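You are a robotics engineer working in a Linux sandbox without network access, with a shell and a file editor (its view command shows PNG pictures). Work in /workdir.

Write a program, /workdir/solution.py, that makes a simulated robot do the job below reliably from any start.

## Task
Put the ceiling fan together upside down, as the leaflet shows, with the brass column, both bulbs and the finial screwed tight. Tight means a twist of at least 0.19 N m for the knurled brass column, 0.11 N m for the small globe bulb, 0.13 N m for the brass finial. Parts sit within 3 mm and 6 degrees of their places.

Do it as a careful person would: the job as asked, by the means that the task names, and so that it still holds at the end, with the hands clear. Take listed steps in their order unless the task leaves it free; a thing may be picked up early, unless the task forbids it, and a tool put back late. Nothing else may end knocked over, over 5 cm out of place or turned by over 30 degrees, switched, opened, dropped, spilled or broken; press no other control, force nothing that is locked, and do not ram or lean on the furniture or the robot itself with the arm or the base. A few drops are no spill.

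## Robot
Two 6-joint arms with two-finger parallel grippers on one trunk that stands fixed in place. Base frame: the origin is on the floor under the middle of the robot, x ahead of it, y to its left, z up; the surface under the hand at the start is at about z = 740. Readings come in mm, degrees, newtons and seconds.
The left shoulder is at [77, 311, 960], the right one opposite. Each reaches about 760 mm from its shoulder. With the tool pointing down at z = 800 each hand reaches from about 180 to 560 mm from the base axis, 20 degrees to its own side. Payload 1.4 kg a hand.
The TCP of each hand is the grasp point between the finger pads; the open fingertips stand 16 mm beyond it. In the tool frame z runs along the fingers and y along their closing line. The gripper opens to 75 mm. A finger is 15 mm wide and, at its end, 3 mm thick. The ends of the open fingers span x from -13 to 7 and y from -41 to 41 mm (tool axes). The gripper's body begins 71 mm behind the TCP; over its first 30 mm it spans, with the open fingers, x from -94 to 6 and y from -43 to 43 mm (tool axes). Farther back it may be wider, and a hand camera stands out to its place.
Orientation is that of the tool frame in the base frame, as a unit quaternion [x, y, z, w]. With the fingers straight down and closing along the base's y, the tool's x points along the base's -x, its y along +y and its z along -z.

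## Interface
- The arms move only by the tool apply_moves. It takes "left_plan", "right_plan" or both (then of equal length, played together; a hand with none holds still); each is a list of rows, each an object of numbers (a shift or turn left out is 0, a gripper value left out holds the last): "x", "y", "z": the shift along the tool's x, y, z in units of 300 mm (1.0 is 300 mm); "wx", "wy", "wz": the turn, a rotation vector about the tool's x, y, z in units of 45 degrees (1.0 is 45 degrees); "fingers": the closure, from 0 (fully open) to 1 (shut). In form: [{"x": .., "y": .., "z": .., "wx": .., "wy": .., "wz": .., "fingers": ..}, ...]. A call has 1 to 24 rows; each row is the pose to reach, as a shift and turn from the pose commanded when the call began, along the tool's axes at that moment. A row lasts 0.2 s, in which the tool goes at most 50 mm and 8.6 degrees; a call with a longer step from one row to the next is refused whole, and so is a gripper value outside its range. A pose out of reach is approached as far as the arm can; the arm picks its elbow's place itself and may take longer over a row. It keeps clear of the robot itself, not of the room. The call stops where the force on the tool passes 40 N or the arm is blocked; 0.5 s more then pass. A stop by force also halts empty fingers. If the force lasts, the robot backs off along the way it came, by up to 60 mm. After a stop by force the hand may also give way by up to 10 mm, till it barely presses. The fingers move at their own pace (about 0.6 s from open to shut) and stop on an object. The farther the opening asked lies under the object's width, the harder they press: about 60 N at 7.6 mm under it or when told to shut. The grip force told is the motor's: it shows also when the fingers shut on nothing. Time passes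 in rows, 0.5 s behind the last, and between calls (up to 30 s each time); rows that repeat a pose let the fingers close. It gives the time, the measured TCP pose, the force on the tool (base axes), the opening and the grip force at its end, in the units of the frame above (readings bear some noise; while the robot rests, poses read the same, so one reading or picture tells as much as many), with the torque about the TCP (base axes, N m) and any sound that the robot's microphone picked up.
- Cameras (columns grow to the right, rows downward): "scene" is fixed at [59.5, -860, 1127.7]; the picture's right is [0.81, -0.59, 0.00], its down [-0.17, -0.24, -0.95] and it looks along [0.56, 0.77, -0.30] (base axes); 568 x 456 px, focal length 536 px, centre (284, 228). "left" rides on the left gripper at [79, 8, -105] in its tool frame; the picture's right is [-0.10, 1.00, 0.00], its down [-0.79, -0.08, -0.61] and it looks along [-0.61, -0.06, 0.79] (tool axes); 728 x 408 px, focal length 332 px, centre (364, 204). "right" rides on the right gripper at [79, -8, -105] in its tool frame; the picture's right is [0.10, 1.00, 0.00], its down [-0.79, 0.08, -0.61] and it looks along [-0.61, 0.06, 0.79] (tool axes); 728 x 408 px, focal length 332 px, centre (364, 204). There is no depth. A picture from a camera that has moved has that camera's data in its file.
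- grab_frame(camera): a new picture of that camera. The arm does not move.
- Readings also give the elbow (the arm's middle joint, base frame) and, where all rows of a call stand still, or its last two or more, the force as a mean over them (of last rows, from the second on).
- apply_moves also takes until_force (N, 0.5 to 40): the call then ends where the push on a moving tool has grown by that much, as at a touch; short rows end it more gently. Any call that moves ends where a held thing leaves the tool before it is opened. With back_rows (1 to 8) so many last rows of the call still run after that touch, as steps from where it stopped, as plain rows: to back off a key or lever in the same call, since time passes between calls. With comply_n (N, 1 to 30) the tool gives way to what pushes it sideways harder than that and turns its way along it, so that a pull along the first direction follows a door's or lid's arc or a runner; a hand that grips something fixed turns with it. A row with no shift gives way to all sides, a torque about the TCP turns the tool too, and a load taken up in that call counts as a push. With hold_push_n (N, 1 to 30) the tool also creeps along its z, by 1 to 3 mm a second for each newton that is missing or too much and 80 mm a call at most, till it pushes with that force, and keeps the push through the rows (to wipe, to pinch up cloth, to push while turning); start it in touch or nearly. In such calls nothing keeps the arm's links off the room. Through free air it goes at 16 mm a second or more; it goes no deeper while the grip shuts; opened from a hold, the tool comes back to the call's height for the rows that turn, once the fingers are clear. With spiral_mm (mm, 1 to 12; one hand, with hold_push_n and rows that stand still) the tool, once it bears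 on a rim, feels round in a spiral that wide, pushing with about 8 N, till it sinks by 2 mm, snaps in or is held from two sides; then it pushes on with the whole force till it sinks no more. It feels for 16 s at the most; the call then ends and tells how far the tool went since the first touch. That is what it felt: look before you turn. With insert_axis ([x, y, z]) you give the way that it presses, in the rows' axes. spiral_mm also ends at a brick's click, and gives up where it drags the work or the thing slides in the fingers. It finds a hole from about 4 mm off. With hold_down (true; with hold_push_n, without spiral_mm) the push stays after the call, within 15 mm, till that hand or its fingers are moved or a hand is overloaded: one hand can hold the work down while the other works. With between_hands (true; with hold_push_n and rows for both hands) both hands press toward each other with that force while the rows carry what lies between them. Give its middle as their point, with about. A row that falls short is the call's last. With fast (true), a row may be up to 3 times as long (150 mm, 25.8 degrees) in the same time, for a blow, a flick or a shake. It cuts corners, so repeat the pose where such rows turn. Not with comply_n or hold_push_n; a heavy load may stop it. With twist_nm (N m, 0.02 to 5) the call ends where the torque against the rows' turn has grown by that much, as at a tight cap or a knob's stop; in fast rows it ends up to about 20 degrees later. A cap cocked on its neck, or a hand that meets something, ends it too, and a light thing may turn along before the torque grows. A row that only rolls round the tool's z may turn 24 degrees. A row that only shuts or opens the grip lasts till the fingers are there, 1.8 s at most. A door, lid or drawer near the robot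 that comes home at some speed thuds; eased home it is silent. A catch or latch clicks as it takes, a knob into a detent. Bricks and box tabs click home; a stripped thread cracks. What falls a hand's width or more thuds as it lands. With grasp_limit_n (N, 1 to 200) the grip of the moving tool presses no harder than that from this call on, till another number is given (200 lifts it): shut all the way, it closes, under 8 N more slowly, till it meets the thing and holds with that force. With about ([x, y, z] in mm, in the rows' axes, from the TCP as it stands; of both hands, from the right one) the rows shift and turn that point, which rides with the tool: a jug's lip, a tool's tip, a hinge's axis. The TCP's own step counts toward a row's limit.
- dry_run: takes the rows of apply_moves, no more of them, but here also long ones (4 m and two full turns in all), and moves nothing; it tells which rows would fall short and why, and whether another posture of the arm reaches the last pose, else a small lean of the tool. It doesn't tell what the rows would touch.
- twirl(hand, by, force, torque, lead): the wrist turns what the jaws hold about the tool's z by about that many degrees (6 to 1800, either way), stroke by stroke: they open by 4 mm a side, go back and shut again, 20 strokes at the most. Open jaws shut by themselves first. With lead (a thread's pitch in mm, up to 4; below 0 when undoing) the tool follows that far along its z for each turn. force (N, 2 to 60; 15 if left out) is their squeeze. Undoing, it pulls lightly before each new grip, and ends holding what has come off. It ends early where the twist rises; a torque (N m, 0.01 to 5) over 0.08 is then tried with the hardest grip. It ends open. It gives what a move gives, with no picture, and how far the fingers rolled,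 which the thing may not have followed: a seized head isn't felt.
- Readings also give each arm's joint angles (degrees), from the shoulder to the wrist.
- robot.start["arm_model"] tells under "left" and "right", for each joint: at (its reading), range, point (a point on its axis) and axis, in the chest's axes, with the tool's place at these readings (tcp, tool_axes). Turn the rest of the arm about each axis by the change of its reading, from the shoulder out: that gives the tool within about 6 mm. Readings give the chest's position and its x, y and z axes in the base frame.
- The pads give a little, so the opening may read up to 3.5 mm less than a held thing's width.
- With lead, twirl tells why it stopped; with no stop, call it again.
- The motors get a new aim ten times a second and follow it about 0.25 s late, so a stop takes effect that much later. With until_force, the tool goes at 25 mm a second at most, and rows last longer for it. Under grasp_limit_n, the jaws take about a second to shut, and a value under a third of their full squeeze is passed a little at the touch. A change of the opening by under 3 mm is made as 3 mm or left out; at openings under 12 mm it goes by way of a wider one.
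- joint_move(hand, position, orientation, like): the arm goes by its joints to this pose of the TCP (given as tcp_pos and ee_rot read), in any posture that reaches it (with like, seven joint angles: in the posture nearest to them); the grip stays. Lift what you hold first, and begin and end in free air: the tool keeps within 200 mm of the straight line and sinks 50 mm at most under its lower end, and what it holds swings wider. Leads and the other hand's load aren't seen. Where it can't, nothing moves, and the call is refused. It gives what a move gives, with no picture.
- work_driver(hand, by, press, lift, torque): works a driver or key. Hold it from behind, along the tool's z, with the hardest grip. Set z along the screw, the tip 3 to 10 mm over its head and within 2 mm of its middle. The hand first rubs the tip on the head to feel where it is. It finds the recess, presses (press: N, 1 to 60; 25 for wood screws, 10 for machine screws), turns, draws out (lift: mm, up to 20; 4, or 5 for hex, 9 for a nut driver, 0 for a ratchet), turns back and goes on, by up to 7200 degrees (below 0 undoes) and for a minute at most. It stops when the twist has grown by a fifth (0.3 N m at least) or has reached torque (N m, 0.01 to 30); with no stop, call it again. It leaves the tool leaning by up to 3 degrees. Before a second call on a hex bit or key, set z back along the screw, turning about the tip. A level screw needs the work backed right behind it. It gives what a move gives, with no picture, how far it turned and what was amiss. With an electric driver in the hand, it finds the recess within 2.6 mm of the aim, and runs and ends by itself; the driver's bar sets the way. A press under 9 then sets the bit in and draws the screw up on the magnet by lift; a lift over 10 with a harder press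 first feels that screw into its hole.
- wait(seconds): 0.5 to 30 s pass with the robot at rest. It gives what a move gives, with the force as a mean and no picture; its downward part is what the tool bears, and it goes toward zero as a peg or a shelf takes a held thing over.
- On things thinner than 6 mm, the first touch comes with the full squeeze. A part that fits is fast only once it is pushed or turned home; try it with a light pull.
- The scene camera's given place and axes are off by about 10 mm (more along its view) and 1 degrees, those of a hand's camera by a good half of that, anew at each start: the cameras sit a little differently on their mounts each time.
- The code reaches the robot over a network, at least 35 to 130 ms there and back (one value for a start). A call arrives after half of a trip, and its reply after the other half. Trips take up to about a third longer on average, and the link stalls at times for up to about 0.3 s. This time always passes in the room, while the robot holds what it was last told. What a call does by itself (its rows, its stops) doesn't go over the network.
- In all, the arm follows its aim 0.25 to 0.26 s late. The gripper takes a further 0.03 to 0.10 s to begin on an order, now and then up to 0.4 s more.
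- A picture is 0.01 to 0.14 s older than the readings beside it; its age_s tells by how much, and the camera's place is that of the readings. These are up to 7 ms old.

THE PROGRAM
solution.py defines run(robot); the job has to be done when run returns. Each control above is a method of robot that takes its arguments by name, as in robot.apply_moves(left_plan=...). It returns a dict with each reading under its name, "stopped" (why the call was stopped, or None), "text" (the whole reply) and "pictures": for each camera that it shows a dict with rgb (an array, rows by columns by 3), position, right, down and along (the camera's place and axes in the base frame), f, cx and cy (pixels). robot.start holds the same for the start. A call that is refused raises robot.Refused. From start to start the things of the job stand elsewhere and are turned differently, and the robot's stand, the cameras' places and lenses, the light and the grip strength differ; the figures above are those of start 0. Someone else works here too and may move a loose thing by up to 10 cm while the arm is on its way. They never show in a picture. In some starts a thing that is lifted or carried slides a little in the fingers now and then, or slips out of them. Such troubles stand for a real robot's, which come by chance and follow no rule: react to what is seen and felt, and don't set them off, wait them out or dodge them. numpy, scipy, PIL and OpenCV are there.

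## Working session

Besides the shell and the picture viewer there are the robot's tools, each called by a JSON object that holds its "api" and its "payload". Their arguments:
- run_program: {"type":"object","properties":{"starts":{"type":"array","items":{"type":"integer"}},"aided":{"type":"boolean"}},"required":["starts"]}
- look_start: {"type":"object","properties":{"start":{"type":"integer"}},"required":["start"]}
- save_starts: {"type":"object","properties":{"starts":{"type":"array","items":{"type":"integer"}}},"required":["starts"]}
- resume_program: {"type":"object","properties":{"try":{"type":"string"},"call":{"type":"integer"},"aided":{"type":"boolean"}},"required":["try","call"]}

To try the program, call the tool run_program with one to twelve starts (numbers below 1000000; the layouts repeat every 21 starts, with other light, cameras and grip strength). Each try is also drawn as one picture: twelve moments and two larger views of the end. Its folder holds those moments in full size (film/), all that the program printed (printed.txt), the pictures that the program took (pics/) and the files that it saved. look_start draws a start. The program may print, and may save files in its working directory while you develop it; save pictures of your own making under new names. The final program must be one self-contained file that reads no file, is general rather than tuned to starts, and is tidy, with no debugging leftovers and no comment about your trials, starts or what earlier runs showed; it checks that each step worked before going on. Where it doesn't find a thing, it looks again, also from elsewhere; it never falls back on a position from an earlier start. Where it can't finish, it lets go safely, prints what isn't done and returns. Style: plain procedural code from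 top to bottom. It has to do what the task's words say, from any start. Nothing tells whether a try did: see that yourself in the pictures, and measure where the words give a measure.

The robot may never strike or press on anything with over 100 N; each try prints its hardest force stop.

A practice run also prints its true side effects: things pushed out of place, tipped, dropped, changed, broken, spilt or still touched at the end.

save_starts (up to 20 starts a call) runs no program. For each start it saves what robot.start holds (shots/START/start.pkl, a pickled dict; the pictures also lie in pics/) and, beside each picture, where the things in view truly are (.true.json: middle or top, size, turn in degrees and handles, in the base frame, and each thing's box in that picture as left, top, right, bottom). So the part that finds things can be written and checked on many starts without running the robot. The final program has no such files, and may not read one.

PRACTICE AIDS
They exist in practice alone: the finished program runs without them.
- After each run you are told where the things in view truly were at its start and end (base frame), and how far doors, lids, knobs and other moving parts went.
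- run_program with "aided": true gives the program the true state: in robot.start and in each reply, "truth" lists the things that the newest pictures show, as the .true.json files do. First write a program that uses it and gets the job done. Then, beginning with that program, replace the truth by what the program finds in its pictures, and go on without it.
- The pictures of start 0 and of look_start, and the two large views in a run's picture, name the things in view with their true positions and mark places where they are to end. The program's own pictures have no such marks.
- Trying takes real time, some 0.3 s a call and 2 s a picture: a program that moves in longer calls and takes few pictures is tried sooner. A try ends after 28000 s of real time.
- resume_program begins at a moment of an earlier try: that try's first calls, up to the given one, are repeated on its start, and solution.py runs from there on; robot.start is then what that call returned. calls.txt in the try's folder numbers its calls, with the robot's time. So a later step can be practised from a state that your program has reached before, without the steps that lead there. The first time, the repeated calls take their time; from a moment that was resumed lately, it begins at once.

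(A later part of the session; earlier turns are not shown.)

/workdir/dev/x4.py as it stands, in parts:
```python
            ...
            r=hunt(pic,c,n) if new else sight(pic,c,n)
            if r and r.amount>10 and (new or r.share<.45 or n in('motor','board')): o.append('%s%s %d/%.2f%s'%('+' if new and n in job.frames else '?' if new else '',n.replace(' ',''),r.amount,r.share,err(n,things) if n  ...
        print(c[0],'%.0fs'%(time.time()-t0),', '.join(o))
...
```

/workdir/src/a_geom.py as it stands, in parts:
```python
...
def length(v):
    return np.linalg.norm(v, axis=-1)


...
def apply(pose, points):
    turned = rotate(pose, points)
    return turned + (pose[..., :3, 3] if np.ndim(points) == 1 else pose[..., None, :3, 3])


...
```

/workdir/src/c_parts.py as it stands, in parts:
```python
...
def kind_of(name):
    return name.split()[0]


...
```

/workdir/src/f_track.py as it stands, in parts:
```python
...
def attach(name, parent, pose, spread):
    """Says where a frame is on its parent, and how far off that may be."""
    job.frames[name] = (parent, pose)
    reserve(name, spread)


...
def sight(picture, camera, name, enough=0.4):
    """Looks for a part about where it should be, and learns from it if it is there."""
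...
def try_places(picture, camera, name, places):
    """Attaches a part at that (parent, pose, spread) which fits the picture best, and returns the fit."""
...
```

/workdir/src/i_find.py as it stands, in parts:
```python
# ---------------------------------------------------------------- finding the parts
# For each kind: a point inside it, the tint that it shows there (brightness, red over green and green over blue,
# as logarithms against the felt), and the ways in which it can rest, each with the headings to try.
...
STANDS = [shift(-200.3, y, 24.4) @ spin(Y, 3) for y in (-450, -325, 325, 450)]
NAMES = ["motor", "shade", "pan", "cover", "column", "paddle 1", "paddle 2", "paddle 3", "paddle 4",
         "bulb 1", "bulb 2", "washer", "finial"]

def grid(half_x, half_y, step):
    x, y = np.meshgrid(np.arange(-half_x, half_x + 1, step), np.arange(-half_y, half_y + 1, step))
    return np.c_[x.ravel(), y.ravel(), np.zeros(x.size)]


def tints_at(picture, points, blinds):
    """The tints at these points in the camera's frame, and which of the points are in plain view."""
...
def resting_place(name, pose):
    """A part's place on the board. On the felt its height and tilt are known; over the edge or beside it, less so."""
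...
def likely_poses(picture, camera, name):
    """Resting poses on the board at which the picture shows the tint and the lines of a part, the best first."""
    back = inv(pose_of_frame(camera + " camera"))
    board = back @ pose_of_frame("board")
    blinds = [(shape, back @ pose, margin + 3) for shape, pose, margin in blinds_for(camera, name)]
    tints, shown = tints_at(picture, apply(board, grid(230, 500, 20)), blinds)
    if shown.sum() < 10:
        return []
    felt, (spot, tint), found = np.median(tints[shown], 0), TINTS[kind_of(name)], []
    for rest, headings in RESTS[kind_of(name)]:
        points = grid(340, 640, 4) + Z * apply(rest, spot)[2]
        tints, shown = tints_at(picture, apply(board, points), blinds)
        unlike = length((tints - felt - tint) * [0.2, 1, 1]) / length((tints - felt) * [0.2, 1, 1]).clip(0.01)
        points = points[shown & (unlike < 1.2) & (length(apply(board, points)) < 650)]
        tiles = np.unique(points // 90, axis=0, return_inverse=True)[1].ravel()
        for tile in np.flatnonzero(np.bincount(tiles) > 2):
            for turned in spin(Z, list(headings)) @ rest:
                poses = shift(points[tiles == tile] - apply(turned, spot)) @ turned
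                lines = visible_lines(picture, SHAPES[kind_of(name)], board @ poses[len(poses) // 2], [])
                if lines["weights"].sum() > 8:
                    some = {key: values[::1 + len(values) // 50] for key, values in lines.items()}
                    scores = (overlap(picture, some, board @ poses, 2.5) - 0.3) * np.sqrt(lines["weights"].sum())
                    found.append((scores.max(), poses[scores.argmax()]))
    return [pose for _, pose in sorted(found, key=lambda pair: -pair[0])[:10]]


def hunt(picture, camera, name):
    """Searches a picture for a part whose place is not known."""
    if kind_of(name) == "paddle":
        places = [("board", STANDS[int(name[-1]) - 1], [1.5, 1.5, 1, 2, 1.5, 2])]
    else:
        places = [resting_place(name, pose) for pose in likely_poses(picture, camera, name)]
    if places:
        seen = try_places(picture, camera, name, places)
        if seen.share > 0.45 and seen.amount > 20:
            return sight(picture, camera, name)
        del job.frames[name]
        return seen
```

View /workdir/v/m.png

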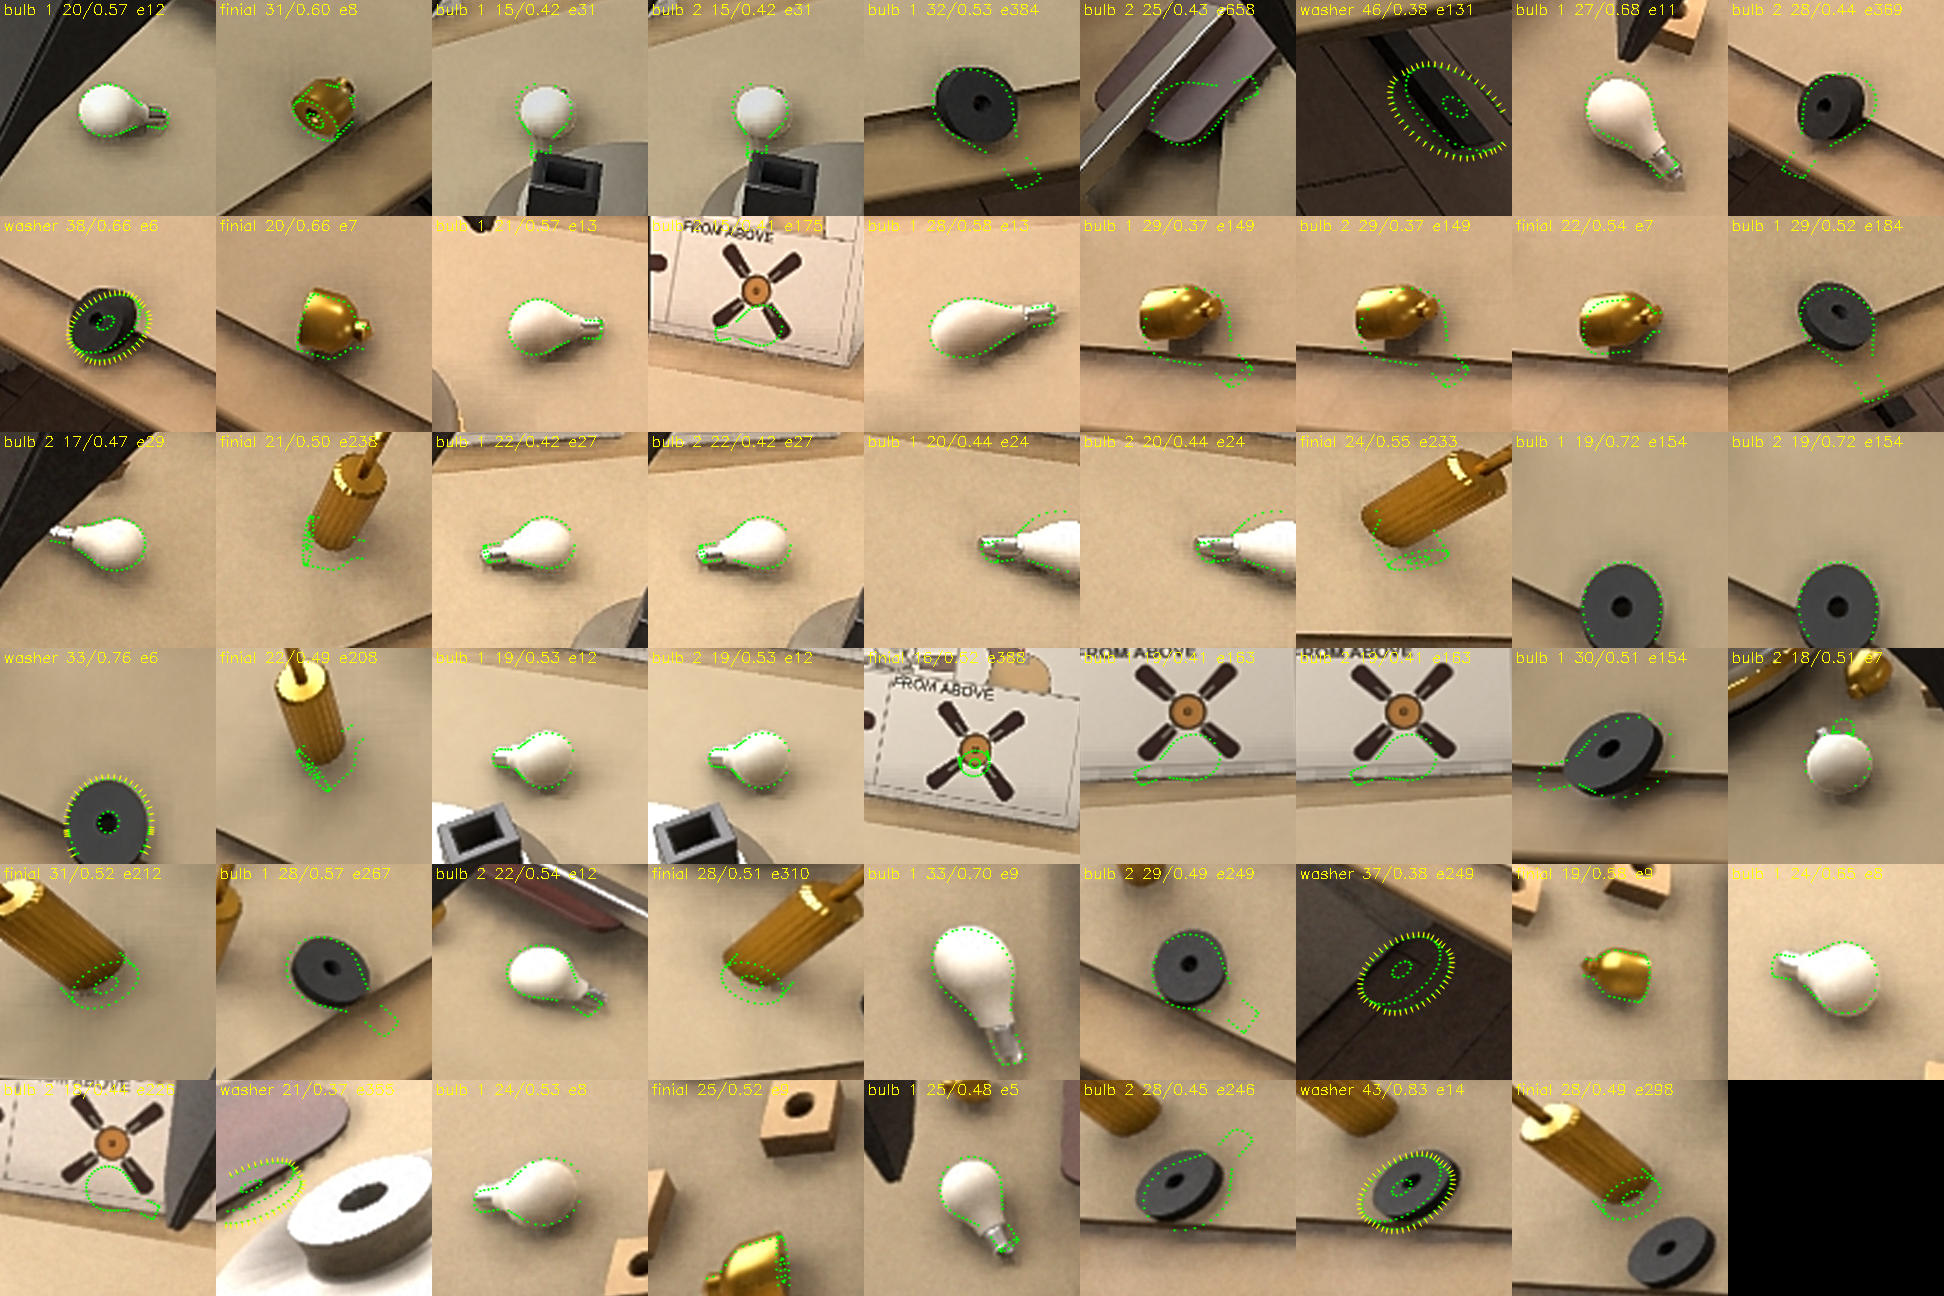

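```bash
cd /workdir; python - <<'EOF'
p='src/i_find.py';s=open(p).read()
a=s.index('# For each kind');b=s.index('RESTS =')
s=s[:a]+'''# Tints are brightness, red over green and green over blue, as logarithms against the felt's. Each kind of part
# has a spot with the tints that it may show there, and ways to rest, each with the headings to try.

TINTS = dict(felt=(0, 0, 0), shadow=(-0.5, 0.04, 0.03), white=(0.12, -0.07, -0.13), black=(-1.1, -0.06, -0.14),
             red=(-0.5, 0.16, -0.14), amber=(0.1, 0.17, 0.36), brass=(-0.55, 0.26, 1.0))
SPOTS = dict(motor=(130 * Z, "black"), pan=(3 * Z + 28 * X, "white"), cover=(10 * Z - 42 * X, "white"),
             shade=(50 * Z, "amber"), column=(28 * Z, "brass"), paddle=(170 * X, "red white"),
             washer=(6 * Z - 10 * X, "black"), bulb=(38.6 * Z, "white"), finial=(9 * Z, "brass"))
'''+s[b:]
s=s.replace('''         "bulb 1", "bulb 2", "washer", "finial"]''','''         "washer", "finial", "bulb 1", "bulb 2"]''')
s=s.replace('''    felt, (spot, tint), found = np.median(tints[shown], 0), TINTS[kind_of(name)], []
''','''    palette = np.median(tints[shown], 0) + np.array(list(TINTS.values()))
    (spot, own), found = SPOTS[kind_of(name)], []
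''')
s=s.replace('''        points = grid(340, 640, 4) + Z * apply(rest, spot)[2]
        tints, shown = tints_at(picture, apply(board, points), blinds)
        unlike = length((tints - felt - tint) * [0.2, 1, 1]) / length((tints - felt) * [0.2, 1, 1]).clip(0.01)
        points = points[shown & (unlike < 1.2) & (length(apply(board, points)) < 650)]
''','''        points = grid(280, 620, 4) + Z * apply(rest, spot)[2]
        seen, height = apply(board, points), inv(board)[2, 3]
        tints, shown = tints_at(picture, seen * height / max(height - points[0, 2], 1), blinds)
        nearest = np.array(list(TINTS))[length((tints[:, None] - palette) * [0.25, 1, 1]).argmin(1)]
        points = points[shown & np.isin(nearest, own.split()) & (length(seen) < 650)]
''')
a=s.index('def hunt')
s=s[:a]+'''def hunt(picture, camera, name):
    """Searches a picture for a part whose place is not known. A paddle is sought in its stand first."""
    if kind_of(name) == "paddle":
        attach(name, "board", STANDS[int(name[-1]) - 1], [1.5, 1.5, 1, 2, 1.5, 2])
        seen = fit(picture, camera, name)
        if seen.share > 0.4 and seen.amount > 50:
            return sight(picture, camera, name)
        del job.frames[name]
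        if seen.amount < 50:
            return seen
    places = [resting_place(name, pose) for pose in likely_poses(picture, camera, name)]
    if places:
        seen = try_places(picture, camera, name, places)
        if seen.share > 0.47 and seen.amount > (18 if WEIGHTS.get(kind_of(name), 20) < 0.5 else 40):
            return sight(picture, camera, name)
        del job.frames[name]
        return seen
'''
open(p,'w').write(s)
EOF
cd dev; sed -i "s/print('  end',.*/print('  end',{n:(err(n,things)-err('motor',things)).tolist() if n in job.frames else None for n in NAMES if n not in job.frames or length(err(n,things)-err('motor',things))>12})/; s/if r and r.amount>10 and (new or r.share<.45 or n in('motor','board'))/if r and r.amount>10 and (r.share<.4 if not new else (r.share>.33 and kind_of(n) in ('bulb','finial','washer') or n=='paddle 4' or n not in job.frames and r.share>.33))/" x4.py
export OMP_NUM_THREADS=1 OPENBLAS_NUM_THREADS=1; (python x4.py 21,23,27,31,35 > /tmp/a.txt 2>&1 &  python x4.py 24,25,37,39,41 > /tmp/b.txt 2>&1; wait); cat /tmp/a.txt /tmp/b.txt | grep -v 's $'
```

```text
== 014_start21
l 6s +paddle4 59/0.76[-2 12], +finial 31/0.59[6 7], +bulb1 20/0.59[ 5 12], ?bulb2 10/0.64
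l 1s ?bulb2 15/0.42
l 1s +washer 42/0.71[-1  8]
r 1s ?bulb2 17/0.51
r 1s +bulb2 21/0.57[-2 12]
  end {}
== 014_start23
l 5s +paddle4 226/0.60[ -5 -13], +washer 40/0.76[-25 -11], ?bulb1 17/0.45, ?bulb2 17/0.45
l 1s ?bulb1 22/0.42, ?bulb2 22/0.42
l 1s ?bulb1 20/0.46, ?bulb2 20/0.46
r 1s +bulb1 22/0.58[-5 -8], ?bulb2 15/0.53
r 1s +bulb2 19/0.53[-4 -9]
r 0s bulb2 24/0.38
r 1s ?finial 14/0.39, bulb1 11/0.39
  end {'finial': None}
== 014_start27
l 5s +paddle4 51/0.48[-10   4], +washer 44/0.76[-2  0], +finial 18/0.55[2 0], ?bulb1 21/0.44, ?bulb2 21/0.44
l 1s +bulb1 21/0.60[-6  5], ?bulb2 18/0.34
l 1s ?bulb2 19/0.38
l 1s bulb1 15/0.37
r 1s +bulb2 30/0.64[ 1 -1]
r 0s bulb1 23/0.31
  end {}
== 014_start31
l 5s +paddle4 118/0.68[19 -2], +washer 22/0.93[13 -1], +finial 27/0.56[10 -2], ?bulb1 17/0.38, ?bulb2 17/0.38
l 1s ?bulb1 18/0.36, ?bulb2 18/0.36
r 2s +bulb1 24/0.59[ 4 -1], ?bulb2 23/0.43
r 1s +bulb2 29/0.49[ 5 -1]
r 0s bulb2 17/0.39
  end {}
== 014_start35
l 4s +paddle4 162/0.68[-6  0], +washer 46/0.82[-6 -3], +finial 20/0.61[-4 -3], ?bulb1 16/0.50, ?bulb2 16/0.50
l 1s ?bulb1 17/0.37, ?bulb2 17/0.37
l 1s ?bulb1 14/0.51, ?bulb2 14/0.51
r 1s +bulb1 25/0.54[-7 -5], ?bulb2 16/0.56
r 1s +bulb2 21/0.59[-6 -5]
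r 0s finial 25/0.35
  end {}
== 014_start24
l 5s +paddle4 155/0.71[-5  5], +washer 41/0.76[-8  2], +bulb1 22/0.55[-10   5]
l 1s ?bulb2 11/0.58
r 1s +finial 19/0.58[-7  3]
r 1s +bulb2 24/0.65[-8  3]
  end {}
== 014_start25
l 6s ?paddle4 55/0.46, +washer 39/0.82[ 5 10], +finial 29/0.52[18  7], ?bulb1 22/0.41, ?bulb2 22/0.41
l 2s +paddle4 121/0.79[2 8], ?bulb1 18/0.38, ?bulb2 18/0.38
r 1s +bulb1 31/0.65[0 3]
r 1s ?bulb2 18/0.47
r 0s ?bulb2 18/0.35
  end {'bulb 2': None}
== 014_start37
l 5s +paddle4 150/0.68[4 3], +washer 46/0.82[3 2], +finial 24/0.58[5 3]
l 1s ?bulb1 15/0.67, ?bulb2 15/0.67
l 1s ?bulb1 19/0.38, ?bulb2 19/0.38
r 2s +bulb1 28/0.67[2 2]
r 1s +bulb2 27/0.64[3 4]
  end {}
== 014_start39
l 4s +paddle4 150/0.69[-5  2], +washer 43/0.71[-3 -2], ?bulb1 19/0.42, ?bulb2 19/0.42
l 1s ?bulb1 16/0.56, ?bulb2 16/0.56
r 1s washer 43/0.34, ?finial 20/0.45, +bulb1 27/0.56[ 5 -3]
r 1s +bulb2 23/0.56[ 4 -6]
  end {'finial': None}
== 014_start41
l 5s ?paddle4 107/0.17, +finial 18/0.69[ 7 -2], +bulb1 22/0.54[ 7 -2]
l 1s ?bulb2 20/0.41
l 2s ?paddle4 46/0.44, ?bulb2 20/0.38
l 2s +paddle4 252/0.62[ 5 -2], +washer 53/0.82[ 4 -4]
r 1s +bulb2 23/0.47[ 6 -1]
r 0s bulb2 12/0.33
  end {}
```

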